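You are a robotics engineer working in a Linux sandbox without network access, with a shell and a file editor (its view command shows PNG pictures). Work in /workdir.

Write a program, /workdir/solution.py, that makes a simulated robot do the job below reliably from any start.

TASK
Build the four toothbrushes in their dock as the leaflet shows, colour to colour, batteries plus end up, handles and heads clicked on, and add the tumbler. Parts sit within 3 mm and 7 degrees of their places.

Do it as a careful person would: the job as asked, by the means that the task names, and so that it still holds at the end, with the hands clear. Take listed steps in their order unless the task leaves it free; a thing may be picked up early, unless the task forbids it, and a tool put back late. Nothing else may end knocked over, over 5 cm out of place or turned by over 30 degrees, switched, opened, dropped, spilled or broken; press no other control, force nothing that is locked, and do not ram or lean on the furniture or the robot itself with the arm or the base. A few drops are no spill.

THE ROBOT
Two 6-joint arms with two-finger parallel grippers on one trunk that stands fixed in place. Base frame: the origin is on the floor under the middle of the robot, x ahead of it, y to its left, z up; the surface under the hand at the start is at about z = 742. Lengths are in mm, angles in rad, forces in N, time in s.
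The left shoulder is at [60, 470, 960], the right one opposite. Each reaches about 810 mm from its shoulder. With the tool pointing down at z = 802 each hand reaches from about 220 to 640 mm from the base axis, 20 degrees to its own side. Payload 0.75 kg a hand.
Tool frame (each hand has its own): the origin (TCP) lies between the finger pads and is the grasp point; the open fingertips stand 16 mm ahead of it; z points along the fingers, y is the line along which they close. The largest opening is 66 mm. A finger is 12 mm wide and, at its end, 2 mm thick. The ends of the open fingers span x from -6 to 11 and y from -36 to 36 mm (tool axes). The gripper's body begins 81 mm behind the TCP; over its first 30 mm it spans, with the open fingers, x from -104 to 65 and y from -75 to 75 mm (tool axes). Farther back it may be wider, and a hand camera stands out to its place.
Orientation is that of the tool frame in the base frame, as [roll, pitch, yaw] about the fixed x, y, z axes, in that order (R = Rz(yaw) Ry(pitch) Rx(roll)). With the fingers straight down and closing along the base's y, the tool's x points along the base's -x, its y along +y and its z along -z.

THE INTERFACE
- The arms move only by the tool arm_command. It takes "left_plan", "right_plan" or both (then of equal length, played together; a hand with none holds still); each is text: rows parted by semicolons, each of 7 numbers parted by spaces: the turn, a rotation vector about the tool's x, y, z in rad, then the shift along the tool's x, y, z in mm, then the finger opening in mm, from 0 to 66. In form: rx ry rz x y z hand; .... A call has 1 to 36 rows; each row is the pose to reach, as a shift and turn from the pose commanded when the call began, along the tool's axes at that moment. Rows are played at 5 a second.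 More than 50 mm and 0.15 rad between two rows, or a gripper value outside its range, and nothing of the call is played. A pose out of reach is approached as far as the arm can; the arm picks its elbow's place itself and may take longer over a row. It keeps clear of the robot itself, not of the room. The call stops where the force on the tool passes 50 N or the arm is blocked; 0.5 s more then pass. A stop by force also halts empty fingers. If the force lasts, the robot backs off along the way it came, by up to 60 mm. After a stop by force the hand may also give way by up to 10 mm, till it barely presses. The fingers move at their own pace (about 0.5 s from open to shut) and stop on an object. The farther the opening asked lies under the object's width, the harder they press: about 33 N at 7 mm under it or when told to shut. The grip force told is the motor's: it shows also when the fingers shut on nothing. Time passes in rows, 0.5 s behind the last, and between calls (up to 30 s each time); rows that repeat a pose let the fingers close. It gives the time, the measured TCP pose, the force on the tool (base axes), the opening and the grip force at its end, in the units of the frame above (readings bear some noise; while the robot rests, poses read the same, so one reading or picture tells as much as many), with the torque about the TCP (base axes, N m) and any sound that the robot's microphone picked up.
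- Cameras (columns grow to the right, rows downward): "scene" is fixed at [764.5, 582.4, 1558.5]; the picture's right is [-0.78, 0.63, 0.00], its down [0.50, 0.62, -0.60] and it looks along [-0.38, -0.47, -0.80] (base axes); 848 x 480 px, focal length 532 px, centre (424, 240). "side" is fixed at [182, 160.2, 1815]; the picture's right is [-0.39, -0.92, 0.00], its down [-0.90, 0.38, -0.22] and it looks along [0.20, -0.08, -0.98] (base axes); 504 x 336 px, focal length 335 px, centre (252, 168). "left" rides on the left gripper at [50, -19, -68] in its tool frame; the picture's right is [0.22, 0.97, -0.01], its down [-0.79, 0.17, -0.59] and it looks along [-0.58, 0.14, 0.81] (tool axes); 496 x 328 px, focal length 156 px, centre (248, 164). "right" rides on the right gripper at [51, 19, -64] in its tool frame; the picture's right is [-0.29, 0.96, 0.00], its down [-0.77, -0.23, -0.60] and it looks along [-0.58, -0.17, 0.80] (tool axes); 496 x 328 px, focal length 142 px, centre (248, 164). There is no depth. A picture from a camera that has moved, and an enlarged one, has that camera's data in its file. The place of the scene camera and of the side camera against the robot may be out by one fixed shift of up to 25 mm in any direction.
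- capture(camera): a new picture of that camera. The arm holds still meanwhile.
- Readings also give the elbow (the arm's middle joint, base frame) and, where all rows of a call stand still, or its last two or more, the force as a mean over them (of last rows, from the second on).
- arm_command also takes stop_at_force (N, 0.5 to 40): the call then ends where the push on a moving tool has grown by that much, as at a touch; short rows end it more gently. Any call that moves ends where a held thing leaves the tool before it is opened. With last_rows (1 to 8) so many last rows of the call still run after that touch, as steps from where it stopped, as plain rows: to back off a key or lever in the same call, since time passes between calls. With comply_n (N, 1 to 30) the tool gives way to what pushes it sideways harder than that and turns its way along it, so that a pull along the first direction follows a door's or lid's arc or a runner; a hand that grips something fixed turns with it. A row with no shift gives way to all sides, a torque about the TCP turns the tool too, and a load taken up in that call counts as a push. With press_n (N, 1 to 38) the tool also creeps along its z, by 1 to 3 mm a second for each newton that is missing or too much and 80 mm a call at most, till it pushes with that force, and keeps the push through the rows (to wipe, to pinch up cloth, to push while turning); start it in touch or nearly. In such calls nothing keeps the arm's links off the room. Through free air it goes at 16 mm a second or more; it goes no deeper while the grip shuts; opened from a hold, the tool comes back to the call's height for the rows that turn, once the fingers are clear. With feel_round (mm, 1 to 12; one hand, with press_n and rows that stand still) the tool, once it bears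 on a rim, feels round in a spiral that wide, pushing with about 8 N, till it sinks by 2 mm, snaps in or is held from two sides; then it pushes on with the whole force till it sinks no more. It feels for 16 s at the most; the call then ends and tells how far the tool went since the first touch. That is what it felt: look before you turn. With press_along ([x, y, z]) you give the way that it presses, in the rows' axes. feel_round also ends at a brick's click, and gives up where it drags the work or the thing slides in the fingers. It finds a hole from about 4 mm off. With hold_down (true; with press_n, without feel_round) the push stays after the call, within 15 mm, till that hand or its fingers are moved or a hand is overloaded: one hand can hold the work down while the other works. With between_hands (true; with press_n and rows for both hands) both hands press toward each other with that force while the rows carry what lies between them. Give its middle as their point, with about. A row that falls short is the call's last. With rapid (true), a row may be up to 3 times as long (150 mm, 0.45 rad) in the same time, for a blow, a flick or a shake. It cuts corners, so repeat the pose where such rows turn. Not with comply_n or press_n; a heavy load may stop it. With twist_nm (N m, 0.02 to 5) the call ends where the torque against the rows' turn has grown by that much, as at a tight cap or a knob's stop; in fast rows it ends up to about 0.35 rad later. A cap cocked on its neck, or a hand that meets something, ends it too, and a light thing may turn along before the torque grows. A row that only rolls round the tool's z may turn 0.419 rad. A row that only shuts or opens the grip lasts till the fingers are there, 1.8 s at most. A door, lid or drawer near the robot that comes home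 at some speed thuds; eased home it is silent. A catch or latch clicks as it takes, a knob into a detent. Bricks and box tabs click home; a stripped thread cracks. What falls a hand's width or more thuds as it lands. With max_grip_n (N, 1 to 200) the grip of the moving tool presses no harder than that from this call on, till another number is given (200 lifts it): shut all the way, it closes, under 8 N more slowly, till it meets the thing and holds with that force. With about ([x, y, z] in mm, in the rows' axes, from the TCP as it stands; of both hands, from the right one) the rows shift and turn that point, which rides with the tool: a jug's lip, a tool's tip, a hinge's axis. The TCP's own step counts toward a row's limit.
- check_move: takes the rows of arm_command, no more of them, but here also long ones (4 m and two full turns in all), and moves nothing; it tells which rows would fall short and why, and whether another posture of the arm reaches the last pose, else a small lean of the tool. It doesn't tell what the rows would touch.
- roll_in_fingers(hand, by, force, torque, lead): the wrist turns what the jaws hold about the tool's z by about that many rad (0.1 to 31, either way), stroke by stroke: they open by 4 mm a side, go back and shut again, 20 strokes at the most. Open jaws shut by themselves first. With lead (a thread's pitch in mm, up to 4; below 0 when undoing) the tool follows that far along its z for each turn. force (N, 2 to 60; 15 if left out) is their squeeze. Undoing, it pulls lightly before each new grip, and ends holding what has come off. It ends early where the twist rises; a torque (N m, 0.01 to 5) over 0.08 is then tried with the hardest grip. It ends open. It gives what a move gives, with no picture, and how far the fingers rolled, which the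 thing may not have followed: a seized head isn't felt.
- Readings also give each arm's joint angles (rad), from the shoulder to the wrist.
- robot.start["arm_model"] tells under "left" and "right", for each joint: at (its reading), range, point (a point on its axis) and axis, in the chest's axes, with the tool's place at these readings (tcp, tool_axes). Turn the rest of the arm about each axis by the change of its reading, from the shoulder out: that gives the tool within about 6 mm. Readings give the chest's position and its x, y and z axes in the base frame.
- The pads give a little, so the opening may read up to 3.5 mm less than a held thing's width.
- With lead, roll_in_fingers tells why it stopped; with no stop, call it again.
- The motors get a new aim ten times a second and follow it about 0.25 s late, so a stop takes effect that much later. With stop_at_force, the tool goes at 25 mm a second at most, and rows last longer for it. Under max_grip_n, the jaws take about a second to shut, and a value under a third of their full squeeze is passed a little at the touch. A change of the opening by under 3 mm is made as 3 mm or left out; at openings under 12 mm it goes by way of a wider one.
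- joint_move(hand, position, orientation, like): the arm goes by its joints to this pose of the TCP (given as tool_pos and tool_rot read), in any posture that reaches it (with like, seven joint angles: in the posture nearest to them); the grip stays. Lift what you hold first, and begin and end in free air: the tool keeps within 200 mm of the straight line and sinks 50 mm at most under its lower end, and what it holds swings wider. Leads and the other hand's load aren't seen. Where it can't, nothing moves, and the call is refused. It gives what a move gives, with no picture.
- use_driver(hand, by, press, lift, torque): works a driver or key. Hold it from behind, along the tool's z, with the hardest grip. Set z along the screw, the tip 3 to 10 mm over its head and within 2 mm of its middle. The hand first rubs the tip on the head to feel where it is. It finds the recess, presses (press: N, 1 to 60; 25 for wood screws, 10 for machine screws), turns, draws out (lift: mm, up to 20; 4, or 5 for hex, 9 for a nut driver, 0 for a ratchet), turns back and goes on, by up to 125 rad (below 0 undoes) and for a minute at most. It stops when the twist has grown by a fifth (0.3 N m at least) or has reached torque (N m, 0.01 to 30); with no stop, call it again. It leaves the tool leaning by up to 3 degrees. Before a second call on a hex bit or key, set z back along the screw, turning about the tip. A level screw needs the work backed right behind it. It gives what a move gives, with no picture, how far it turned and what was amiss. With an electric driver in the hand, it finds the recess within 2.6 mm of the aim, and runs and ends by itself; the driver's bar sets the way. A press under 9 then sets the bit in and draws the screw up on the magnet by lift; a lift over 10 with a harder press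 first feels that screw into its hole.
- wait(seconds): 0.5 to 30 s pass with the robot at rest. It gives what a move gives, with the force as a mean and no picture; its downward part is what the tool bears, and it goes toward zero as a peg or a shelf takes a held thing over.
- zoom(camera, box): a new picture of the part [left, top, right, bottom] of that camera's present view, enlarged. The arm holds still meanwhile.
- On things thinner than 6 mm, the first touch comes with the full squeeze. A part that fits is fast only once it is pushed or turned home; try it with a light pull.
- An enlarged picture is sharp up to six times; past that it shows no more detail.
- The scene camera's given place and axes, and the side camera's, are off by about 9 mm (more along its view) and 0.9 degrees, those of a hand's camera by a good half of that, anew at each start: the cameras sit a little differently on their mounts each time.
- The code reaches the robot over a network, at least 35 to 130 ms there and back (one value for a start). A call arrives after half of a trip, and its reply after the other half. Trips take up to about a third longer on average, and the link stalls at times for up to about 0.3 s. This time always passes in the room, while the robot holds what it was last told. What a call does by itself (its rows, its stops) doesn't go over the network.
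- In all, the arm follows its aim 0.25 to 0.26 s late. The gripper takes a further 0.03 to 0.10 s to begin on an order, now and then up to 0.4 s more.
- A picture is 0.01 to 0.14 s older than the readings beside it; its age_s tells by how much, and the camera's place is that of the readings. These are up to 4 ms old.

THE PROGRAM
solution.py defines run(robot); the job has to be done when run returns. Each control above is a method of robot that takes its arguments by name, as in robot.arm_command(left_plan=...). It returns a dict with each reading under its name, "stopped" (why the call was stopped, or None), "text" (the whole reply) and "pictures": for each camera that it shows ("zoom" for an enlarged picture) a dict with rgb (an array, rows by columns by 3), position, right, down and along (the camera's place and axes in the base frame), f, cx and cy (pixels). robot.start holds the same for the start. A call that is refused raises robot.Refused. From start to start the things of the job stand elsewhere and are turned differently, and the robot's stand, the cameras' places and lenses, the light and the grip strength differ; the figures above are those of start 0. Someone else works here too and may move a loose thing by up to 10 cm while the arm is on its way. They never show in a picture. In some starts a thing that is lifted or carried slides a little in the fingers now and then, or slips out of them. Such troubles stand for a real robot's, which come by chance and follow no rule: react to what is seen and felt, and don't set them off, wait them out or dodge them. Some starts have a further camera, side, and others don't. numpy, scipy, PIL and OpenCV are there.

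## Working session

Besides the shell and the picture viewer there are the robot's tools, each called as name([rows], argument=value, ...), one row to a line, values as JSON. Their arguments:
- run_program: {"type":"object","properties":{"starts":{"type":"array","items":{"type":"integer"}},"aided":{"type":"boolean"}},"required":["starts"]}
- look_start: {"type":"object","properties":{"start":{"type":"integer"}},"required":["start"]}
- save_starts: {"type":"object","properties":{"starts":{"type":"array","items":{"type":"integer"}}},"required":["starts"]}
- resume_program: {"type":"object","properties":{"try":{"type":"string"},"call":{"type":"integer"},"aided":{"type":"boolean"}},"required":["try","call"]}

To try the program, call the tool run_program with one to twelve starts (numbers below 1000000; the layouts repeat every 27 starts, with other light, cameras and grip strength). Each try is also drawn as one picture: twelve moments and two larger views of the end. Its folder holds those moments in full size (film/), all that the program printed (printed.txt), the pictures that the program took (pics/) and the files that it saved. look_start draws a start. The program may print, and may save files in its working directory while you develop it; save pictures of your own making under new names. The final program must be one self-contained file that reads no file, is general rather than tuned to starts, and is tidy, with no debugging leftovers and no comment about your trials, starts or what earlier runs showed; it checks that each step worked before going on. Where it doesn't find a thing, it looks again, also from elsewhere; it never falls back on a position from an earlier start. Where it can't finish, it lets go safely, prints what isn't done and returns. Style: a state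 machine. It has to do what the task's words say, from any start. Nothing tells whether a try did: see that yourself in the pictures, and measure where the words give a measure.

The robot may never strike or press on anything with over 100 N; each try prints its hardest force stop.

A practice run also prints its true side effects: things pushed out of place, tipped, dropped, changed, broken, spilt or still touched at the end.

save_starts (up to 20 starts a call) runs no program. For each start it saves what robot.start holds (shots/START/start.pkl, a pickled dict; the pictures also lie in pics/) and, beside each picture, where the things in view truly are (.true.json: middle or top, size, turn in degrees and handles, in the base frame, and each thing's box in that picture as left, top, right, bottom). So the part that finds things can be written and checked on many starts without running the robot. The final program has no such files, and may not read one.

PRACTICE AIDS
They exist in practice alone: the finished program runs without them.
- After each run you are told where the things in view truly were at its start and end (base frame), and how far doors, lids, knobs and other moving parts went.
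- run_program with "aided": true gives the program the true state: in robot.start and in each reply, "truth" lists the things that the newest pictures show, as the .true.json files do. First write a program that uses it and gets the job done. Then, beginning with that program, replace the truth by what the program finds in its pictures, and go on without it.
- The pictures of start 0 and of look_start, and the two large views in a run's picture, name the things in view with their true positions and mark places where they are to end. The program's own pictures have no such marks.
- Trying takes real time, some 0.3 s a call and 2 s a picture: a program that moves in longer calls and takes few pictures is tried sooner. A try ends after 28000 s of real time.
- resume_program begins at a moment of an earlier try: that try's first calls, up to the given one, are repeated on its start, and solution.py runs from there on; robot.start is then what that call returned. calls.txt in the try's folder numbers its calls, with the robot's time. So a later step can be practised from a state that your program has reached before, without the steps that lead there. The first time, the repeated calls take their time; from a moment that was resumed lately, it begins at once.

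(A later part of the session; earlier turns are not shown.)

```bash
cd /workdir && cat src/c_parts.py src/d_arm.py
```

```text
from b_vision import *  # DEV


# ----------------------------------------------------------------------------
# The shapes of the set, for a dock 300 mm long; its true size is measured
# ----------------------------------------------------------------------------

PROFILES = {
    "socket": [(18.3, 16, 1, OWN, 0), (18.55, 34.6, 0, OWN, 1), (17.8, 35.3, 0, OWN, 1),
               (15.4, 35.3, 0, OWN, 1), (14.2, 33.3, 1, OWN, -1), (14.5, 16, 1, OWN, 0)],
    "ring": [(28.0, 16, 0, WHITE, 0), (28.05, 26, 1, WHITE, 1), (23.6, 26, 1, WHITE, 0),
             (23.7, 16, 0, WHITE, 0)],
    "barrel": [(0, 0, 0, OWN, 0), (13.35, 0, 0, OWN, 0), (13.3, 36.7, 0, OWN, 0),
               (10.45, 36.7, 0, OWN, 0), (10.55, 44.0, 0, OWN, 0), (9.7, 45.0, 0, OWN, 0),
               (8.6, 45.0, 0, OWN, 0), (7.8, 43.9, 1, OWN, -1), (7.8, 8, 0, OWN, -1),
               (0, 8, 0, OWN, 0)],
    "battery": [(0, 0, 0, GREY, 0), (7.15, 0, 1, BLACK, 0), (7.25, 36.5, 1, YELLOW, 0),
                (7.25, 50, 1, GREY, 0), (0, 51, 0, GREY, 0)],
    "handle": [(0, 36, 0, WHITE, -1), (11.65, 36, 0, WHITE, -1), (11.65, 0, 0, WHITE, 0),
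               (13.53, 0, 0, WHITE, 0), (13.5, 35.2, 1, OWN, 0), (12.44, 61.9, 1, WHITE, 0),
               (11.24, 73.3, 0, WHITE, 0), (7.56, 80.7, 0, WHITE, 0), (3.05, 80.7, 0, GREY, 0),
               (3.05, 95.8, 0, GREY, 0), (1.15, 98.0, 0, GREY, 0), (0, 98.0, 0, GREY, 0)],
    "head": [(0, 0, 0, OWN, 0), (6.92, 0, 0, OWN, 0), (7.02, 19.5, 1, WHITE, 0),
             (4.2, 36.2, 0, WHITE, 0), (3.3, 62, 0, WHITE, 0), (0, 62, 0, WHITE, 0)],
    "brush": [(0, -4.5, 0, WHITE, 0), (4.3, -4.3, 0, WHITE, 0), (7, -2, 0, WHITE, 0),
              (7, 3, 0, WHITE, 0), (6.1, 3.2, 0, WHITE, 0), (6.15, 10.9, 0, WHITE, 0),
              (3.9, 10.9, 1, OWN, 0), (0, 10.9, 0, OWN, 0)],
    "tumbler": [(0, 0, 0, TEAL, 0), (21.45, 0, 0, TEAL, 0), (27.87, 78.4, 1, TEAL, 1),
                (25.75, 78.4, 1, TEAL, -1), (19.6, 3, 0, TEAL, -1), (0, 3, 0, TEAL, 0)],
}
PLATE = (299.3, 86.6, 16.0)
BEVEL = 1.5
SEATS = (-114.0, -60.0, -6.0, 48.0, 111.2)  # along the dock: four sockets, then the ring
BRUSH_HEIGHT = 66.7
# Sections of a finger in the tool's frame: z, x from and to, y from and to beyond the opening.
FINGER = [(16.0, -1.15, 8.7, 0.0, 1.62), (-15.0, -12.25, 14.9, 3.08, 15.25),
          (-45.0, -24.0, 26.0, 3.0, 23.0), (-62.0, -24.0, 27.0, 3.0, 23.0)]
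PAD_MIDDLE = 3.0  # the fingers' middle line, along the tool's x


def part_model(kind, colour, scale):
    """A part stands on z = 0; the bristles of a head point along -y."""
    model = [(Lathe(PROFILES[kind], scale), np.eye(4), colour)]
    if kind == "head":
        model.append((Lathe(PROFILES["brush"], scale),
                      pose(axis_rot(0, np.pi / 2), [0, 0, BRUSH_HEIGHT * scale]), colour))
    return model


def dock_model(colours, scale):
    """The dock stands on z = 0; its x points to the ring and its -y to the front."""
    model = [(Lathe(PROFILES["socket" if i < 4 else "ring"], scale),
              pose(p=[x * scale, 0, 0]), colours[i] if i < 4 else WHITE)
             for i, x in enumerate(SEATS)]
    corners = [(x * (PLATE[0] / 2 - inset), y * (PLATE[1] / 2 - inset), z)
               for x in (-1, 1) for y in (-1, 1)
               for inset, z in ((0, 0), (0, PLATE[2] - BEVEL), (BEVEL, PLATE[2]))]
    return model + [(Convex(np.array(corners) * scale, GREY, 10.0), np.eye(4), GREY)]


def finger_corners(opening, sign, sections=FINGER):
    return np.array([(x, sign * (opening / 2 + y), z) for z, back, front, inner, outer in sections
                     for x in (back, front) for y in (inner, outer)])


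def fingertips_model(opening):
    return [(Convex(finger_corners(opening, sign, FINGER[:2]), BLACK, -5.0), np.eye(4), BLACK)
            for sign in (-1, 1)]


# Per kind: the height of its most telling patch of colour, how it lies (height of that point
# and tilt in degrees) and spheres along its axis (height, radius) that stand for its bulk.
MARK = {"barrel": 24.0, "battery": 20.0, "handle": 49.0, "head": 10.0, "tumbler": 42.0}
LYING = {"barrel": (13.4, 90), "battery": (7.2, 90), "handle": (12.6, 92.5), "head": (7.0, 90),
         "tumbler": (24.6, 85.3)}
BULK = {"barrel": [(12, 14), (26, 15), (36, 13.5)],
        "battery": [(8, 8), (20, 8), (32, 8), (45, 9)],
        "handle": [(10, 15), (24, 14.5), (40, 14), (56, 13.5), (70, 12.5), (87, 5), (95, 4.5)],
        "head": [(6, 8.5), (17, 8), (29, 6.5), (40, 5), (49, 5), (58, 5), (66, 11.5)],
        "tumbler": [(20, 25), (40, 26.5), (62, 31)]}
RACK_TOP = 12.5
# Per kind, in the leaflet's order: the height of its foot in the dock, and how deep it goes in.
HOMES = {"barrel": (16.7, 18.8), "battery": (24.7, 37.0), "handle": (53.8, 8.0),
         "head": (134.8, 17.0), "tumbler": (16.0, 10.0)}
HOSTS = {"battery": "barrel", "handle": "barrel", "head": "handle"}
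CLICKING = {"handle": 1.5, "head": 4.5}  # how far above their places they rest before the click


class Part:
    """One part of the set and what is known of it."""

    def __init__(self, kind, colour, scale, seat):
        self.kind, self.colour, self.scale, self.seat = kind, colour, scale, seat
        self.model = part_model(kind, colour, scale)
        self.mark = np.array([0, 0, MARK[kind] * scale])
        self.bulk = np.array([(0, 0, z, r) for z, r in BULK[kind]]) * scale
        self.home = pose(p=np.array([SEATS[seat], 0, HOMES[kind][0]]) * scale)
        self.depth = HOMES[kind][1] * scale
        self.T = None  # its pose, while that is known and it is not in a hand
        self.in_dock = self.clicked = self.done = False
        self.setbacks = 0
        self.failed_turns = []  # how the tool was turned in grips that did not work

    def __str__(self):
        return f"{COLOUR_NAMES[self.colour]} {self.kind}" if self.colour <= BLUE else self.kind

    def spheres(self, T):
        return np.c_[apply(T, self.bulk[:, :3]), self.bulk[:, 3]]

    def middle(self):
        return apply(self.T, self.bulk[:, :3].mean(0))

    def sits(self, offset):
        """Whether the part is home, given its pose as seen from its place."""
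        shift, turn = offset[:3, 3], log_rot(offset[:3, :3])
        heard = self.clicked or self.kind not in CLICKING
        return (np.hypot(*shift[:2]) < 3 and shift[2] < (2.2 if heard else 0.8 if self.setbacks > 1 else -np.inf)
                and np.linalg.norm(turn if self.kind == "head" else offset[:2, 2]) < math.radians(5))

    def resting(self, lying, heading, floor, roll=0.0):
        """Its pose on a floor of that height, with the mark above the origin."""
        if not lying:
            return pose(axis_rot(2, heading), [0, 0, floor])
        height, tilt = LYING[self.kind]
        R = axis_rot(2, heading) @ axis_rot(1, math.radians(tilt)) @ axis_rot(2, roll)
        return pose(R, UP * (floor + height * self.scale) - R @ self.mark)


class Dock:
    def __init__(self, colours, scale, T):
        self.colours, self.scale, self.T = colours, scale, T
        self.model = dock_model(colours, scale)

    def parts(self):
        """The parts that belong in it, in the order of building."""
        own = {"battery": BLACK, "tumbler": TEAL}
        return [Part(kind, own.get(kind) or self.colours[seat], self.scale, seat)
                for kind in HOMES for seat in ((4,) if kind == "tumbler" else (3, 2, 1, 0))]

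    def corners(self):
        return apply(self.T, box_corners((-150, -44, 0), (150, 44, 25)) * self.scale)


def box_corners(low, high):
    return np.array([(x, y, z) for x in (low[0], high[0]) for y in (low[1], high[1])
                     for z in (low[2], high[2])], float)


def box_distance(points, low, high):
    """Signed distance of points from a box."""
    out = np.maximum(np.asarray(low) - points, points - np.asarray(high))
    return np.sqrt((np.maximum(out, 0) ** 2).sum(-1)) + np.minimum(out.max(-1), 0)
from c_parts import *  # DEV


# ----------------------------------------------------------------------------
# One arm: its true geometry, its soft joints and its camera
# ----------------------------------------------------------------------------

# A joint comes to rest off its aim by its sag (rad per N m of gravity), and short of that by
# its friction (rad, and rad per N m). What this leaves out is learnt from move to move.
SAG = np.array([0.0, 2.3, 2.5, 10.0, 8.0, 8.0]) * 1e-3
FRICTION = np.array([2.8, 3.5, 4.5, 4.0, 3.8, 3.5]) * 1e-3
LOAD_FRICTION = np.array([0.0, 1.4, 1.3, 4.0, 2.0, 15.0]) * 1e-3
STIFFNESS = np.array([150.0, 270.0, 280.0, 80.0, 95.0, 38.0])  # N m per rad
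HARDEST_PUSH = 36.0  # N
EMPTY = 2.5  # fingers that are shut closer than this hold nothing


class Setback(Exception):
    """A step did not go as planned."""


class Arm:
    def __init__(self, robot, side):
        self.robot, self.side = robot, side
        self.kin = Kinematics(robot.start["arm_model"][side], robot.start["chest position"])
        self.set_errors(np.zeros(18))
        self.clicks = 0
        self.read(robot.start)
        self.aim, self.in_step = self.q.copy(), False
        self.moves = 0  # since the commanded pose was last made known; each adds a little error
        self.opening = 66.0
        self.learnt = np.zeros((2, 6))
        self.held, self.grip = None, None  # the part in the fingers and its pose in the tool
        self.lens = robot.start["pictures"][side]
        self.balance = white_balance(self.lens)
        self.mount = self.find_mount(inverse(read_pose(robot.start, side)) @ camera_pose(self.lens))

    def find_mount(self, told):
        """Where the camera really sits, from how it sees the fingertips."""
        fits = [Fit([View(self.lens, told)], fingertips_model(self.gap), pose(p=told[:3, 2] * d),
                    spread((4, 4, 8), 0.35, told[:3, :3], told[:3, 3]), search=8) for d in (-8, 0, 8)]
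        return inverse(max(fits, key=lambda fit: fit.share).T) @ told

    def set_errors(self, errors):
        self.offsets, self.base, self.tip = errors[:6], twist(errors[6:12]), twist(errors[12:])

    def tool_at(self, q):
        """The true pose of the tool at these joint readings."""
        return self.base @ self.kin.forward(q + self.offsets) @ self.tip

    def joints_for(self, T):
        return self.kin.solve(inverse(self.base) @ T @ inverse(self.tip)) - self.offsets

    @property
    def tool(self):
        return self.tool_at(self.q)

    def read(self, reply):
        """Take in a reply; the joint readings are sharpened by the reading of the tool's pose."""
        q, T = np.array(reply[self.side + "_joint angles"])[JOINTS], read_pose(reply, self.side)
        F, noise = self.kin.forward(q), np.array([0.15, 0.15, 0.15, 1e-3, 1e-3, 1e-3])
        J = self.kin.jacobian(q) / noise[:, None]
        miss = np.r_[T[:3, 3] - F[:3, 3], log_rot(T[:3, :3] @ F[:3, :3].T)] / noise
        self.q = q + np.linalg.solve(J.T @ J + np.eye(6) / 8e-4 ** 2, J.T @ miss)
        self.gap = float(reply[self.side + "_finger_gap"])
        self.force = np.array(reply[self.side + "_ft_force"])

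    def call(self, control, **arguments):
        """One call to the robot; the clicks that it heard are counted."""
        try:
            reply = getattr(self.robot, control)(**arguments)
        except self.robot.Refused as refusal:
            raise Setback(f"{control} was refused: {refusal}") from refusal
        self.clicks += len(re.findall(r"heard.*(?:snap|click)", reply["text"]))
        return reply

    def gravity(self, q):
        """The torque of the arm's own weight on each joint, in N m."""
        T, axes, points = self.kin.frames(q)
        links = ((0.8, 0.33 * points[1] + 0.67 * points[2], 2),
                 (0.85, 0.37 * points[2] + 0.63 * points[3], 3), (0.75, apply(T, [-20, 0, -110]), 6))
        return sum((np.cross(centre - points, -9.81e-3 * mass * UP) * axes).sum(1) * (np.arange(6) < n)
                   for mass, centre, n in links)

    def lag(self, q, way):
        """Reading less aim, for joints that have come there in the given directions."""
        load = self.gravity(q)
        return (SAG * load - way * (FRICTION + LOAD_FRICTION * np.abs(load))
                + self.learnt[(way > 0) * 1, range(6)])

    def give(self, q):
        """How far the aims must lie beyond a posture for each newton of a push straight down."""
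        T, axes, points = self.kin.frames(q + self.offsets)
        lever = (T @ (PAD_MIDDLE, 0, 8, 1))[..., None, :3] - points
        return -1e-3 * np.cross(axes, lever)[..., 2] / STIFFNESS

    def play(self, aims, **options):
        """Send joint aims as rows; steps too long for one row are divided."""
        self.get_in_step()
        rows = [self.aim]
        for aim in aims:
            distance, angle = gap_between(self.kin.forward(rows[-1]), self.kin.forward(aim))
            rows += list(np.linspace(rows[-1], aim, int(max(distance / 47, angle / 0.142)) + 2)[1:])
        for first in range(1, len(rows), 36):
            chunk = np.array(rows[first:first + 36])
            steps = twist_between(self.kin.forward(self.aim), self.kin.forward(chunk))
            plan = "; ".join("%.6f %.6f %.6f %.3f %.3f %.3f %.1f" % (*s[3:], *s[:3], self.opening)
                             for s in steps)
            reply = self.call("arm_command", **{self.side + "_plan": plan}, **options)
            self.read(reply)
            self.aim, self.moves = chunk[-1], self.moves + 1
            if reply["stopped"] or "out of reach" in reply["text"]:
                self.aim, self.in_step = self.q - SAG * self.gravity(self.q), False
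                raise Setback(f"the {self.side} arm stopped: {reply['stopped'] or 'out of reach'}")

    def get_in_step(self):
        """Rows count from the commanded pose; this makes that pose known, where the robot allows."""
        if not self.in_step:
            T = self.kin.forward(self.aim)
            with suppress(Setback):
                reply = self.call("joint_move", hand=self.side, position=T[:3, 3].tolist(),
                                  orientation=Rotation.from_matrix(T[:3, :3]).as_euler("xyz").tolist(),
                                  like=np.insert(self.aim, 2, 0).tolist())
                self.read(reply)
                self.in_step, self.moves = not reply["stopped"], 0

    def follow(self, path, free=True):
        """Bring the joints along a path. In free air, learn how far they lag."""
        start, last, aim, aims = self.q, self.q, self.aim, []
        way = np.zeros(6)
        if np.abs(path[-1] - start).max() > 0.3:
            self.learnt *= 0.7
        for q in path:
            moving = np.abs(q - last) > 7e-4
            way, last = np.where(moving, np.sign(q - last), way), np.where(moving, q, last)
            aim = np.where(way != 0, q - self.lag(q, way), aim)
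            aims.append(aim)
        self.play(aims + [aim])
        distance, angle = gap_between(self.tool, self.tool_at(path[-1]))
        if free and (distance > 15 or angle > 0.06):
            self.aim, self.in_step = self.q - SAG * self.gravity(self.q), False
            raise Setback(f"the {self.side} arm did not get where it was sent")
        if free:
            miss = np.clip(self.q - path[-1], -0.008, 0.008)
            rows = (way > 0) * 1, range(6)
            self.learnt[rows] = np.clip(self.learnt[rows] + 0.25 * miss * (way != 0), -0.015, 0.015)

    def glide(self, T, pace=8.0, free=True):
        """Move the tool along a straight line, slowing down toward its end."""
        start = self.tool
        distance, angle = gap_between(start, T)
        count = int(max(distance / pace, angle / 0.05)) + (2 if distance > 3 else 1)
        shares = np.sin(np.pi / 2 * np.arange(1, count + 1) / count)
        path = self.joints_for(np.array([between(start, T, share) for share in shares]))
        if self.kin.slack(path).min() < 0 or np.abs(np.diff(np.vstack([self.q, path]), axis=0)).max() > 0.6:
            raise Setback(f"the {self.side} arm cannot reach there")
        self.follow(path, free)

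    def set_fingers(self, opening, force=200):
        self.opening = float(np.clip(opening, 0, 66))
        self.play([self.aim] * 2, max_grip_n=force)

    def look(self, points=None, margin=10.0):
        """A view from the hand, enlarged to the given points and so many mm around them."""
        tool = self.tool
        whole = View(self.lens, tool @ self.mount)
        size = np.array(whole.free.shape[::-1])
        share = 1.0
        if points is not None:
            pixels = whole.project(points)
            pad = (margin * whole.f / np.maximum(whole.depth(points), 20.0))[:, None]
            low, high = np.clip((pixels - pad).min(0), 0, size), np.clip((pixels + pad).max(0), 0, size)
            share = max(((high - low) / size).max(), 1 / 6)
        if share > 0.92:
            picture = self.call("capture", camera=self.side)["pictures"][self.side]
        else:
            corner = np.clip((low + high - share * size) / 2, 0, size * (1 - share))
            box = np.r_[corner, corner + share * size].round().astype(int).tolist()
            picture = self.call("zoom", camera=self.side, box=box)["pictures"]["zoom"]
        view = View(picture, whole.T, self.balance)
        for sign in (-1, 1):
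            for first in (0, 1):
                view.hide(apply(tool, finger_corners(self.gap, sign, FINGER[first:2 + 2 * first])),
                          1.5 + view.f / 120)
        return view
```

```bash
cd /workdir && cat src/e_room.py src/f_find.py
```

```text
from d_arm import *  # DEV


# ----------------------------------------------------------------------------
# What stands where, and how a hand gets about without touching it
# ----------------------------------------------------------------------------

# The hand behind the fingers, as boxes in the tool's frame: rail, wrist, camera and motor.
HAND = [((-20, -76, -108), (20, 76, -80)), ((-40, -42, -200), (40, 42, -100)),
        ((40, -33, -100), (68, 33, -62)), ((-112, -24, -137), (-20, 24, -90))]
HAND_POINTS = np.array([(x, y, z) for low, high in HAND for x in np.linspace(low[0], high[0], 3)
                        for y in np.linspace(low[1], high[1], 3) for z in (low[2], high[2])])
PARKED = np.array([0.0, -0.3, 1.7, 0.0, 1.7, 0.0])
FAR = 3000.0
PLATFORM = (-FAR, -FAR, -FAR), (178.0, FAR, 840.0)  # what the robot's arms stand on
# Walls may stand close by: the hands stay within these bounds, or near where a part was seen.
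FENCE, LEEWAY = ((-140.0, -595.0), (715.0, 640.0)), 200.0
CELL = 8.0
CELLS = np.stack(np.meshgrid(np.arange(160, 801, CELL), np.arange(-680, 681, CELL), indexing="ij"), -1)
CLUTTER = 33.0  # the height allowed for holders and racks on the table
TABLE_SPREAD = np.array([0.08, 0.16, 0.5])  # of the table's colour features within one view


def hand_distance(points, opening):
    """Distance of points, given in the tool's frame, from the hand."""
    sections = np.array(FINGER[::-1])
    back, front, inner, outer = (np.interp(points[..., 2], sections[:, 0], sections[:, k])
                                 for k in range(1, 5))
    folded = np.stack([points[..., 0], np.abs(points[..., 1]) - opening / 2, points[..., 2]], -1)
    distance = box_distance(folded, np.stack([back, inner, np.full_like(back, -81)], -1),
                            np.stack([front, outer, np.full_like(back, FINGER[0][0])], -1))
    for box in HAND:
        distance = np.minimum(distance, box_distance(points, *box))
    return distance


def awkwardness(arm, q):
    """A cost for postures near the joints' limits, at full stretch or with a straight wrist."""
    stretch = q[..., 2] + arm.offsets[2] - arm.kin.crank
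    slack = arm.kin.slack(q)
    cost = (3 * np.maximum(0.35 - slack, 0) + 3 * np.maximum(0.65 - q[..., 4], 0)
            + 3 * np.maximum(0.6 - stretch, 0) + 0.1 * q[..., 3] ** 2 + 0.02 * q[..., 5] ** 2)
    fine = (slack > 0.06) & (stretch > 0.22) & (q[..., 4] > 0.25) & (q[..., 4] < 2.0)
    return np.where(fine, cost, np.inf)


def raised(T, by):
    """A tool pose moved up, but not along the line on which the fingers close."""
    return shifted(T, by * unit(UP - T[..., :3, 1] * T[..., 2:3, 1]))


def off_platform(arm, q, opening):
    """How far the robot, by its own reckoning, is from its platform in each posture."""
    tool, _, joints = arm.kin.frames(q)
    points = apply(tool, np.vstack([HAND_POINTS] + [finger_corners(opening, s) for s in (-1, 1)]))
    return np.minimum(box_distance(points, *PLATFORM).min(1), box_distance(joints[:, 3], *PLATFORM) - 50)


def paced(arm, corners, step=42.0, turn=0.125):
    """Joint angles row by row through the given postures, with a gentle start and end."""
    dense = np.vstack([np.linspace(a, b, 20) for a, b in zip(corners, corners[1:])])
    T = arm.kin.forward(dense)
    moves = twist_between(T[:-1], T[1:])
    rows = np.max([np.linalg.norm(moves[:, :3], axis=1) / step,
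                   np.linalg.norm(moves[:, 3:], axis=1) / turn,
                   np.abs(np.diff(dense, axis=0)).max(1) / (1.6 * turn)], 0)
    along = np.r_[0, np.cumsum(rows + 1e-9)]
    marks = [0.0]
    while marks[-1] < along[-1]:
        marks.append(marks[-1] + min(1.0, 0.3 + 0.8 * marks[-1], 0.04 + 0.5 * (along[-1] - marks[-1])))
    return np.array([np.interp(marks[1:], along, joint) for joint in dense.T]).T


def commonest(samples, spread):
    """The middle of the densest cluster of samples."""
    near = (np.abs(samples[::len(samples) // 150, None] - samples) < spread).all(-1)
    return np.median(samples[near[near.sum(1).argmax()]], axis=0)


class Room:
    """The table and the things on it."""

    def __init__(self, arms):
        self.arms = arms
        self.working = arms[0]
        self.table = 742.0
        self.dock = None
        self.parts = []
        self.leaflet = None  # its pose (x along it, z up its face) and its low and high corner
        self.finds = [(400.0, 0.0)]
        self.searching = True  # while parts may stand anywhere, the hands keep high
        self.bare = np.zeros(CELLS.shape[:2], bool)
        self.clutter = np.zeros(CELLS.shape[:2], bool)
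        self.to_clutter = np.full(CELLS.shape[:2], FAR)
        self.random = np.random.default_rng(0)

    def missing(self):
        return [part for part in self.parts if part.T is None and all(arm.held is not part for arm in self.arms)]

    def others(self, *but):
        """The solids of everything known, but for some things."""
        things = [self.dock] + [part for part in self.parts if part.T is not None]
        solids = [solid for thing in things if thing not in but for solid in placed(thing.model, thing.T)]
        return solids + [solid for arm in self.arms if arm.held and arm.held not in but
                         for solid in placed(arm.held.model, arm.tool @ arm.grip)]

    def assembly(self, *but):
        """The dock with the parts in it as one model, and the solids of all else."""
        inside = [part for part in self.parts if part.in_dock and part.T is not None and part not in but]
        model = [solid for part in inside for solid in placed(part.model, inverse(self.dock.T) @ part.T)]
        return self.dock.model + model, self.others(self.dock, *inside)

    def move_dock(self, T):
        """The dock stands there now, with all that is in it."""
        T = pose(axis_rot(2, heading_of(T)), [*T[:2, 3], self.table])
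        for part in self.parts:
            if part.in_dock and part.T is not None:
                part.T = T @ inverse(self.dock.T) @ part.T
        self.dock.T = T

    def behind_leaflet(self, eye, points, depth=12.0):
        """Whether the leaflet hides each of these points."""
        if not self.leaflet:
            return np.zeros(np.shape(points)[:-1], bool)
        line = apply(inverse(self.leaflet[0]), np.linspace(eye + 0 * points, points, 12))
        return box_distance(line, *self.leaflet[1:]).min(0) < -depth

    def to_things(self, spots, *but):
        """The distance, seen from above, from spots on the table to the nearest known thing."""
        spheres, half = self.spheres(but), np.array(PLATE) * self.dock.scale / 2
        to_spheres = np.linalg.norm(spots[:, None, :2] - spheres[:, :2], axis=2) - spheres[:, 3]
        return np.minimum(to_spheres.min(1), box_distance(apply(inverse(self.dock.T), spots), -half, half))

    def map_table(self, view):
        """Note where a wide view shows bare table, and where something unknown stands on it."""
        spots = np.dstack([CELLS, np.full(CELLS.shape[:2], self.table)])
        seen = (unit(view.eye - spots)[..., 2] > 0.5) & (spots[..., 0] > PLATFORM[1][0] + 15)
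        seen &= ~self.behind_leaflet(view.eye, spots, 0.0)
        plain, clear, usual = [], [], None
        for points in (spots, spots + 20 * UP):
            pixels = view.project(points)
            shown = seen & view.shows(pixels)
            shown[shown] = np.isinf(cast(view.eye, unit(points[shown] - view.eye), self.others())[0])
            if shown.sum() < 600:
                return
            features = np.dstack(colour_features(view.colours(pixels)))
            usual = commonest(features[shown], TABLE_SPREAD) if usual is None else usual
            plain.append(shown & (np.abs(features - usual) < TABLE_SPREAD).all(-1))
            clear.append(shown)
        self.bare = np.where(clear[0], plain[0], self.bare)
        self.clutter = (self.clutter | clear[0] & clear[1]) & ~plain[0] & ~plain[1]
        self.clutter[self.clutter] = self.to_things(spots[self.clutter]) > 6
        solid = ndimage.binary_opening(self.clutter, np.ones((2, 2)))
        self.to_clutter = CELL * ndimage.distance_transform_edt(~solid) if solid.any() else self.to_clutter

    def boxes(self, arm):
        boxes = [(np.eye(4), *PLATFORM)]
        if self.searching:
            boxes.append((np.eye(4), (-FAR, -FAR, -FAR), (FAR, FAR, self.table + 90)))
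        for other in self.arms:
            boxes.append((pose(p=other.kin.shoulder), (-FAR, -80, -FAR), (70, 80, 40)))
            if other is not arm:
                boxes.append((other.tool_at(PARKED), (-115, -80, -240), (70, 80, 20)))
        if self.leaflet:
            boxes.append(self.leaflet)
        elif self.searching:
            boxes.append((pose(axis_rot(1, 0.38), [520, 0, self.table]), (0, -FAR, 0), (FAR, FAR, 320)))
        if self.dock:
            half = np.array(PLATE) * (0.5, 0.5, 1) * self.dock.scale
            boxes.append((self.dock.T, -half, half))
        return boxes

    def spheres(self, but):
        spheres = [np.zeros((0, 4))]
        spheres += [part.spheres(part.T) for part in self.parts if part.T is not None and part not in but]
        if self.dock and self.dock not in but:
            sockets = np.array([(x, 0, 20) for x in SEATS[:4]]) * self.dock.scale
            spheres.append(np.c_[apply(self.dock.T, sockets), np.full(4, 22 * self.dock.scale)])
        if self.leaflet:
            T, low, high = self.leaflet
            rim = [(x, 0, z) for x in (low[0], high[0]) for z in np.linspace(0, high[2], 12)]
            rim += [(x, 0, high[2]) for x in np.linspace(low[0], high[0], 16)]
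            spheres.append(np.c_[apply(T, rim), np.full(len(rim), 4.0)])
        return np.vstack(spheres)

    def clearance(self, arm, q, opening, but=(), working=False):
        """For each posture the least distance between the arm and anything else.

        At work, its load is left out and the fingertips may come close to the table.
        """
        tool, _, joints = arm.kin.frames(q + arm.offsets)
        tool = arm.base @ tool @ arm.tip
        forearm = apply(arm.base, joints[:, 3:4] + np.array([[0.0], [0.2], [0.4]]) * (
            joints[:, 2:3] - joints[:, 3:4]))
        load = arm.held.spheres(arm.grip) if arm.held and not working else np.zeros((0, 4))
        balls = np.concatenate([forearm, apply(tool, load[:, :3])], 1)
        radii = np.r_[[40.0] * 3, load[:, 3]]
        fingers = np.vstack([finger_corners(opening, sign) for sign in (-1, 1)])
        points = np.concatenate([balls, apply(tool, np.vstack([HAND_POINTS, fingers]))], 1)
        sizes = np.r_[radii, np.zeros(len(HAND_POINTS) + len(fingers))]
        height = points[..., 2] - self.table - sizes
        aside = ndimage.map_coordinates(self.to_clutter, ((points[..., :2] - CELLS[0, 0]) / CELL).T,
                                        order=1, mode="nearest").T - CELL / 2 - sizes
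        to_clutter = np.maximum(aside, height - CLUTTER)
        if working:
            height[:, -len(fingers):] *= 5
            to_clutter[:, -len(fingers):] = np.maximum(to_clutter[:, -len(fingers):], 1.1)
        to_fence = np.maximum(-box_distance(points[..., :2], *FENCE),
                              LEEWAY - KDTree(self.finds).query(points[..., :2])[0]) - sizes
        least = np.minimum(np.min([height, to_clutter, to_fence], (0, 2)), off_platform(arm, q, opening) + 4)
        for T, low, high in self.boxes(arm):
            least = np.minimum(least, (box_distance(apply(inverse(T), points), low, high) - sizes).min(1))
        spheres = self.spheres(but)
        spheres = spheres[box_distance(spheres[:, :3], points.min((0, 1)), points.max((0, 1))) < 80]
        if len(spheres):
            to_hand = hand_distance(apply(inverse(tool), spheres[:, :3]), opening)
            to_balls = np.linalg.norm(balls[:, :, None] - spheres[:, :3], axis=-1) - radii[:, None]
            least = np.minimum(least, (np.minimum(to_hand, to_balls.min(1)) - spheres[:, 3]).min(1))
        return least

    def travel(self, arm, goal):
        """Take an arm to a posture, over whatever is in the way."""
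        best, best_margin = None, -np.inf
        for attempt in range(120):
            corners = np.array([arm.q, goal])
            if attempt:
                vias = corners + min(attempt / 25, 1.0) * self.random.uniform(
                    (-0.1, -0.8, -0.3, -0.2, -0.3, -0.2), (0.1, 0.0, 0.6, 0.2, 0.5, 0.2), (2, 6))
                vias = np.clip(vias, arm.kin.low + 0.06, arm.kin.high - 0.06)
                vias[:, 2] = np.maximum(vias[:, 2], corners[:, 2].min())
                vias[:, 4] = np.clip(vias[:, 4], 0.3, 1.95)
                corners = np.array([arm.q, *vias, goal])
            path = np.vstack([arm.q, paced(arm, corners, 20.0)])
            free = self.clearance(arm, path, arm.gap)
            way = np.r_[0, np.cumsum(np.abs(np.diff(path, axis=0)) @ (500, 500, 350, 150, 200, 80))]
            needed = np.minimum(np.minimum(free[0] + 0.06 * way, free[-1] + 0.06 * (way[-1] - way)), 28)
            margin = (free - needed).min()
            if margin > best_margin:
                best, best_margin = corners, margin
                touches = free.min() < min(free[0] - 1, free[-1] - 1, 8)
            if best_margin > -3 and not touches:
                break
        if touches:
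            raise Setback(f"the {arm.side} arm finds no free way")
        arm.in_step &= arm.moves < 8
        arm.follow(paced(arm, best))

    def back_off(self, arm):
        """Lift a hand until it is clear of everything."""
        for _ in range(4):
            if self.clearance(arm, arm.q[None], arm.gap)[0] < 15:
                arm.glide(raised(arm.tool, 25), free=False)

    def park(self, arm):
        if np.abs(arm.q - PARKED).max() > 0.1:
            self.travel(arm, PARKED)

    def engage(self, arm):
        """Only one arm works at a time."""
        for other in self.arms:
            if other is not arm:
                self.park(other)
        self.working = arm

    def viewpoints(self, arm, target, distance, elevation, bearing=(-np.pi, np.pi), but=()):
        """Postures that show a point past the fingertips, each with a cost.

        Distance, elevation (degrees) and bearing of the line of sight are given as ranges.
        """
        distance, elevation, bearing, roll = (
            self.random.uniform(*span, 900)
            for span in (distance, np.radians(elevation), bearing, (-np.pi, np.pi)))
        R = axis_rot(2, bearing) @ axis_rot(1, np.pi / 2 + elevation) @ axis_rot(2, roll)
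        sight = R[:, :, 2]
        cameras = pose(R @ axis_rot(0, -0.5), target - distance[:, None] * sight)
        q = arm.joints_for(cameras @ inverse(arm.mount))
        cost = awkwardness(arm, q)
        spheres = self.spheres(but)
        if len(spheres):
            offset = target - spheres[:, :3]
            before = np.maximum(sight @ offset.T, 0)
            aside = np.sqrt(np.maximum((offset ** 2).sum(1) - before ** 2, 0)) - spheres[:, 3]
            cost += np.clip((20 - aside) / 8, 0, 3).max(1, where=before > 5, initial=0)
< truncated lines 284-421 >
...htings:
                q, seen, assumed, weight = (np.array(column) for column in zip(*sightings))
                seen[:, :3, 3] *= scale / assumed[:, None]
                miss = twist_between(seen, inverse(arm.tool_at(q) @ arm.mount) @ T)
                misses.append((weight @ miss[..., None]).ravel())
        return np.concatenate(misses)

    def measure(self, arm, wanted=9):
        """View the dock from postures that differ as much as they can."""
        room = self.room
        room.engage(arm)
        tried = [arm.q]
        while len(self.sightings[arm]) < wanted and len(tried) <= 2 * wanted:
            q, cost = room.viewpoints(arm, room.dock.T[:3, 3], (190, 330), (42, 90), but=[room.dock])
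            if not len(q):
                break
            apart = np.linalg.norm((q[:, None] - tried) * (2, 3, 2, 1, 1.5, 0.5), axis=2).min(1)
            tried.append(q[np.argmax(apart - 0.5 * cost - 0.3 * np.linalg.norm(q - arm.q, axis=1))])
            room.travel(arm, tried[-1])
            self.sight(arm)
        return len(self.sightings[arm]) >= wanted - 3


def stereo_points(first, second):
    """Points in space, from corners that can be followed from one view into another."""
    a, b = (np.clip(view.rgb.mean(2) * 110 / view.rgb.mean(), 0, 255).astype(np.uint8)
            for view in (first, second))
    corners = cv2.goodFeaturesToTrack(a, 700, 0.02, 5, mask=cv2.erode(first.free, np.ones((13, 13))))
    if corners is None:
        return np.zeros((0, 3))
    corners = corners[:, 0]
    u = first.rays(corners)
    guess = second.project(first.eye + 420 * u).astype(np.float32)
    moved, followed, error = cv2.calcOpticalFlowPyrLK(a, b, corners, guess, winSize=(13, 13), maxLevel=2,
                                                      flags=cv2.OPTFLOW_USE_INITIAL_FLOW)
    v, baseline = second.rays(moved), second.eye - first.eye
    normal = np.cross(u, v)
    distance = (np.cross(baseline, v) * normal).sum(1) / np.maximum((normal ** 2).sum(1), 1e-12)
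    good = (followed[:, 0] > 0) & (error[:, 0] < 12) & second.shows(moved) & (distance > 100)
    return (first.eye + distance[:, None] * u)[good & (np.abs(unit(normal) @ baseline) < 2.5)]


def fit_leaflet(points, table, random):
    """The leaflet as a box behind the leaning plane that most of the points lie in."""
    points = points[(points[:, 2] > table + 15) & (points[:, 2] < table + 330) & (points[:, 0] < 1100)]
    if len(points) < 40:
        return None
    trios = points[random.integers(len(points), size=(600, 3))]
    normals = unit(np.cross(trios[:, 1] - trios[:, 0], trios[:, 2] - trios[:, 0]))
    within = np.abs(normals @ points.T - (normals * trios[:, 0]).sum(1)[:, None]) < 7
    within &= ((np.abs(normals[:, 2]) > 0.2) & (np.abs(normals[:, 2]) < 0.85))[:, None]
    face = points[within[within.sum(1).argmax()]]
    face = face[(np.linalg.norm(face[:, None] - face, axis=2) < 45).sum(1) > 5]
    if len(face) < 40:
        return None
    middle = face.mean(0)
    behind = np.linalg.svd(face - middle, full_matrices=False)[2][2]
    behind *= -np.sign(behind[2])
    along = unit(np.cross(behind, UP))
    upward = np.cross(along, behind)
    T = pose(np.c_[along, behind, upward], middle - upward * (middle[2] - table) / upward[2])
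    local = apply(inverse(T), face)
    return T, (local[:, 0].min() - 22, -4, -100), (local[:, 0].max() + 22, 200, local[:, 2].max() + 25)


def find_leaflet(room):
    points = [np.zeros((0, 3))]
    for arm in sorted(room.arms, key=lambda arm: -np.abs(arm.q - PARKED).max()):
        target = np.array([720, 0.3 * arm.kin.shoulder[1] + 50, room.table + 110])
        if room.view_from(arm, target, (380, 450), (25, 40), (-0.4, 0.4)):
            region = target + box_corners((0, -330, -130), (0, 330, 190))
            first = arm.look(region)
            arm.glide(shifted(arm.tool, (0, 0.1 * arm.kin.shoulder[1], 0)), 12.0)
            points.append(stereo_points(first, arm.look(region)))
    room.leaflet = fit_leaflet(np.vstack(points), room.table, room.random)


def likeness(fit, model, others):
    """The least share of any of a fitted model's materials that looks as it should."""
    view = fit.edges[0].view
    outline = view.project(apply(fit.T, fit.edges[0].points))
    pixels = np.stack(np.meshgrid(*np.linspace(outline.min(0), outline.max(0), 26).T), -1).reshape(-1, 2)
    pixels = pixels[view.shows(pixels)]
    if not len(pixels):
        return 0.0
    _, material, shade, index = cast(view.eye, view.rays(pixels), placed(model, fit.T) + others)
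    rgb = view.colours(pixels[None])[0]
    a, b, light = colour_features(rgb)
    light -= np.median(colour_features(view.rgb[::4, ::4][view.free[::4, ::4] > 0])[2])
    tints = np.array([affinity(rgb, m) for m in range(YELLOW + 1)])
    right = {m: (tints[m] > 0.14) & (tints[m] > 0.75 * tints.max(0)) for m in range(YELLOW + 1)}
    right[ORANGE] &= tints[ORANGE] > WOOD + 0.05
    right[WHITE] = (np.hypot(a, b) < 0.25) & (light > -0.6)
    right[BLACK] = (np.hypot(a, b) < 0.15 - 0.5 * light) & (light < -0.4)
    own = (index >= 0) & (index < len(model)) & ((shade >= 0) | (material == TEAL))
    shares = [right[m][own & (material == m)].mean() for m in right if (own & (material == m)).sum() >= 8]
    return float(min(shares, default=0.0))


def resting_prior(part, T, shift, turn):
    """A loose part may be anywhere near, but it keeps its height and its tilt."""
    tilt = 0.7 if T[2, 2] > 0.9 else 20 if part.kind == "head" else 1.5
    return spread((shift, shift, 2.0), (tilt, tilt, turn), T[:3, :3].T, part.mark)


def certainty(fit, part, others):
    """How surely a fit has found the part, from 0 to 1."""
    return fit.share * min(1.0, likeness(fit, part.model, others) / 0.55) if fit.count > 14 else 0.0


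def recognise(room, view, pixel, part, lying, floor):
    """How surely a patch in a view is this part, and the pose that it would have."""
    guesses = []
    for heading in np.linspace(0, 2 * np.pi, 36 if lying else 12 if part.kind == "head" else 1, False):
        for roll in (0, 1.57, 3.14, 4.71) if lying and part.kind == "head" else (0,):
            T = part.resting(lying, heading, room.table + floor * part.scale, roll)
            guesses.append(shifted(T, view.at_height(pixel, apply(T, part.mark)[2]) * (1, 1, 0)))

    def promise(T):
        edges = Edges(view, part.model, T, spacing=5.0)
        return edges.best_shift(T, 6 * edges.pixels_per_mm)[1] if len(edges.points) > 10 else 0.0

    others = room.others(part)
    fits = [Fit([view], part.model, T, resting_prior(part, T, 12, 20), others, 8 + part.bulk[0, 3] / 2)
            for T in sorted(guesses, key=promise)[-3:]]
    return max(((certainty(fit, part, others), fit.T) for fit in fits), key=lambda result: result[0])


def look_closely(room, arm, part, T, prior=None, known=False):
    """Fit a part in an enlarged view: how surely it is there (None if hidden), and its pose.

    Of a part whose pose is known well, a piece of its outline will do.
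    """
    middles = part.spheres(T)[:, :3]
    view, others = arm.look(middles, part.bulk[:, 3].max() + 16), room.others(part)
    shown = view.shows(view.project(middles)) & (
        cast(view.eye, unit(middles - view.eye), others)[0] > np.linalg.norm(middles - view.eye, axis=1) - 30)
    if (shown.mean() < (0.25 if known else 0.7) or (part.kind == "head" and not shown[-1])
            or len(Edges(view, part.model, T, others).points) < 30):
        trace("  hidden", part, shown * 1)  # DEV
        return None, T
    guesses = [T @ pose(axis_rot(2, turn)) for turn in (TURNS if part.kind == "head" and not known else (0.0,))]
    fits = [Fit([view], part.model, G, resting_prior(part, G, 6, 20) if prior is None else prior, others, 12)
            for G in guesses]
    fit = max(fits, key=lambda fit: fit.share)
    trace("  close", part, fit.share, fit.count, certainty(fit, part, others), fit.T[:3, 3] - T[:3, 3], np.degrees(heading_of(fit.T)))  # DEV
    return fit.share if known else certainty(fit, part, others), fit.T


def see_dock(room, arm, *but):
    """The dock's pose as seen from where the hand is; None if it is not near where it was."""
    model, others = room.assembly(*but)
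    view = arm.look(np.vstack([room.dock.corners(), room.dock.corners() + 60 * UP]), 15)
    fit = Fit([view], model, room.dock.T, spread((6, 6, 1.5), (0.3, 0.3, 3)), others, 15)
    trace("  see dock", fit.share, fit.count, twist_between(room.dock.T, fit.T) * [1, 1, 1, 57, 57, 57])  # DEV
    if fit.share < 0.55 or fit.count < 40:
        return None
    room.move_dock(fit.T)
    return fit.T


def find_dock_again(room, arm):
    """Look for the dock, with what is in it, within a hand's width of where it was."""
    for _ in room.views_around(arm, room.dock.T[:3, 3], (260, 340), (45, 70), [room.dock]):
        if see_dock(room, arm) is not None:
            return
        model, others = room.assembly()
        view = arm.look(room.dock.corners(), 110)
        guesses = [room.dock.T @ pose(axis_rot(2, turn), (x, y, 0))
                   for x in (-70, 0, 70) for y in (-70, 0, 70) for turn in (-0.4, -0.2, 0, 0.2, 0.4)]
        prior = spread((40, 40, 1.5), (0.3, 0.3, 10))
        fits = [Fit([view], model, T, prior, others, 45) for T in guesses]
        fit = Fit([view], model, max(fits, key=lambda fit: fit.count).T, prior, others, 15)
        if fit.share > 0.6 and fit.count > 80:
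            room.move_dock(fit.T)
            return
    raise Setback("the dock is not to be found")


def offset_from_home(room, arm, part):
    """The pose of a part as seen from its place in the dock; None if it does not show there."""
    seen = see_dock(room, arm, part)
    if seen is None:
        return None
    guess = seen @ part.home @ pose(axis_rot(2, heading_of(inverse(room.dock.T) @ part.T)))
    sure, T = look_closely(room, arm, part, guess, spread((1.2, 1.2, 5), (1.5, 1.5, 20)), part.kind != "head")
    if (sure or 0.0) < 0.5:
        return None
    part.T = room.dock.T @ inverse(seen) @ T
    trace("  offset", part, twist_between(seen @ part.home, T) * [1, 1, 1, 57, 57, 57], part.clicked, true_offset(room, part))  # DEV
    return inverse(seen @ part.home) @ T


def attitudes(part, fallen):
    """The ways in which a part may rest: whether it lies, and the height of what it rests on."""
    usual = part.kind == "handle", RACK_TOP if part.kind == "head" else 0.0
    return sorted({usual, (False, 0.0), (True, 0.0), (True, 14.5)}) if fallen else [usual]


def explained(room, view, spot, colour):
    """Whether a patch of colour lies off the table or belongs to a known thing."""
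    if spot[0] < PLATFORM[1][0] or room.behind_leaflet(view.eye, spot):
        return True
    fan = spot + 7 * np.array([(0, 0), (1, 0), (-1, 0), (0, 1), (0, -1)]) @ view.T[:3, :2].T
    material = cast(view.eye, unit(fan - view.eye), room.others())[1]
    return (material == colour).any() or (colour == BLACK and material[0] not in (GREY, UNKNOWN))


def scan(room, arm, centre, fallen):
    """Look for the missing parts around a point of the table, from where the hand is."""
    view = arm.look(centre + box_corners((-TILE, -TILE, 0), (TILE, TILE, 100)) * 0.55)
    colours = sorted({part.colour for part in room.missing()})
    for _, colour, pixel in patches(view, np.linalg.norm(centre - view.eye), colours):
        spot = view.at_height(pixel, room.table + 20)
        wanted = {part.kind: part for part in room.missing()[::-1] if part.colour == colour}
        if not wanted or np.abs(spot - centre).max() > 0.8 * TILE or explained(room, view, spot, colour):
            continue
        results = [(*recognise(room, view, pixel, part, *attitude), part)
                   for part in wanted.values() for attitude in attitudes(part, fallen)]
        trace("scan", colour, spot.round(), [(p.kind, round(c, 2)) for c, _, p in results])  # DEV
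        results = [(*look_closely(room, arm, part, T), part)
                   for sure, T, part in sorted(results, key=lambda result: -result[0])[:3] if sure > 0.4]
        sure, T, part = max(results, key=lambda result: result[0] or 0.0, default=(0.0, None, None))
        if (sure or 0.0) > SURE:
            part.T = T
            room.finds.append(part.middle()[:2])


def check_neighbours(room, arm, part):
    """Bring what is known of the parts and the table around a part up to date."""
    for other in room.parts:
        if other is not part and other.T is not None and not other.in_dock:
            spot = other.middle()
            if np.linalg.norm(spot - part.middle()) < 110:
                sure, T = look_closely(room, arm, other, other.T)
                if sure is not None and sure < 0.35:
                    other.T = None
                    scan(room, arm, np.r_[spot[:2], room.table], True)
                elif sure is not None and sure > SURE:
                    other.T = T
    room.map_table(arm.look())


def survey(room, near, wanted=None):
    """Go over the table piece by piece, from several sides, for one part or for all."""
    tiles = np.array([(x, y, room.table) for x in 265 + TILE * np.arange(4) for y in TILE * np.arange(-3.5, 4)])
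    tiles = np.vstack([np.r_[near[:2], room.table], tiles])
    if room.leaflet:
        tiles = tiles[box_distance(apply(inverse(room.leaflet[0]), tiles), *room.leaflet[1:]) > -45]
    area = tiles[:, None] + [(x, y, 20) for x in TILE * np.linspace(-0.45, 0.45, 4)
                             for y in TILE * np.linspace(-0.45, 0.45, 4)]
    looks, bearings = np.zeros(len(tiles)), np.zeros(len(tiles))
    room.searching = True
    while looks.min() < 3 and (wanted.T is None if wanted else room.missing()):
        distance = np.linalg.norm(tiles[:, :2] - near[:2], axis=1)
        k = np.argmin(np.where(looks < 3, distance + looks * (250 if wanted else FAR), np.inf))
        arm, least = room.nearest_arm(tiles[k]), looks[k]
        aside = 0.9 * (least > 0)
        looks[k] += 1
        if not room.view_from(arm, tiles[k], (220, 340), (36, 52) if least else (45, 62),
                              (bearings[k] + aside, bearings[k] + 2 * np.pi - aside)):
            continue
        wide = arm.look()
        sight = tiles - wide.eye
        good = ((wide.shows(wide.project(area)).mean(1) > 0.9) & (np.linalg.norm(sight, axis=1) < 440)
                & (np.abs(unit(sight)[:, 2] + 0.76) < 0.19) & (looks <= least))
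        looks += good
        for j in [k, *np.flatnonzero(good)]:
            bearings[j] = math.atan2(sight[j, 1], sight[j, 0])
            if room.missing():
                scan(room, arm, tiles[j], bool(wanted) or least > 1)
        room.map_table(wide)
        if not wanted:
            lacking = {part.kind for part in room.missing()}
            fellows = [part.T[:3, 3] for part in room.parts if part.kind in lacking and part.T is not None]
            near = np.mean(fellows, 0) if fellows and looks.min() > 0 else tiles[k]
    room.searching = False
```

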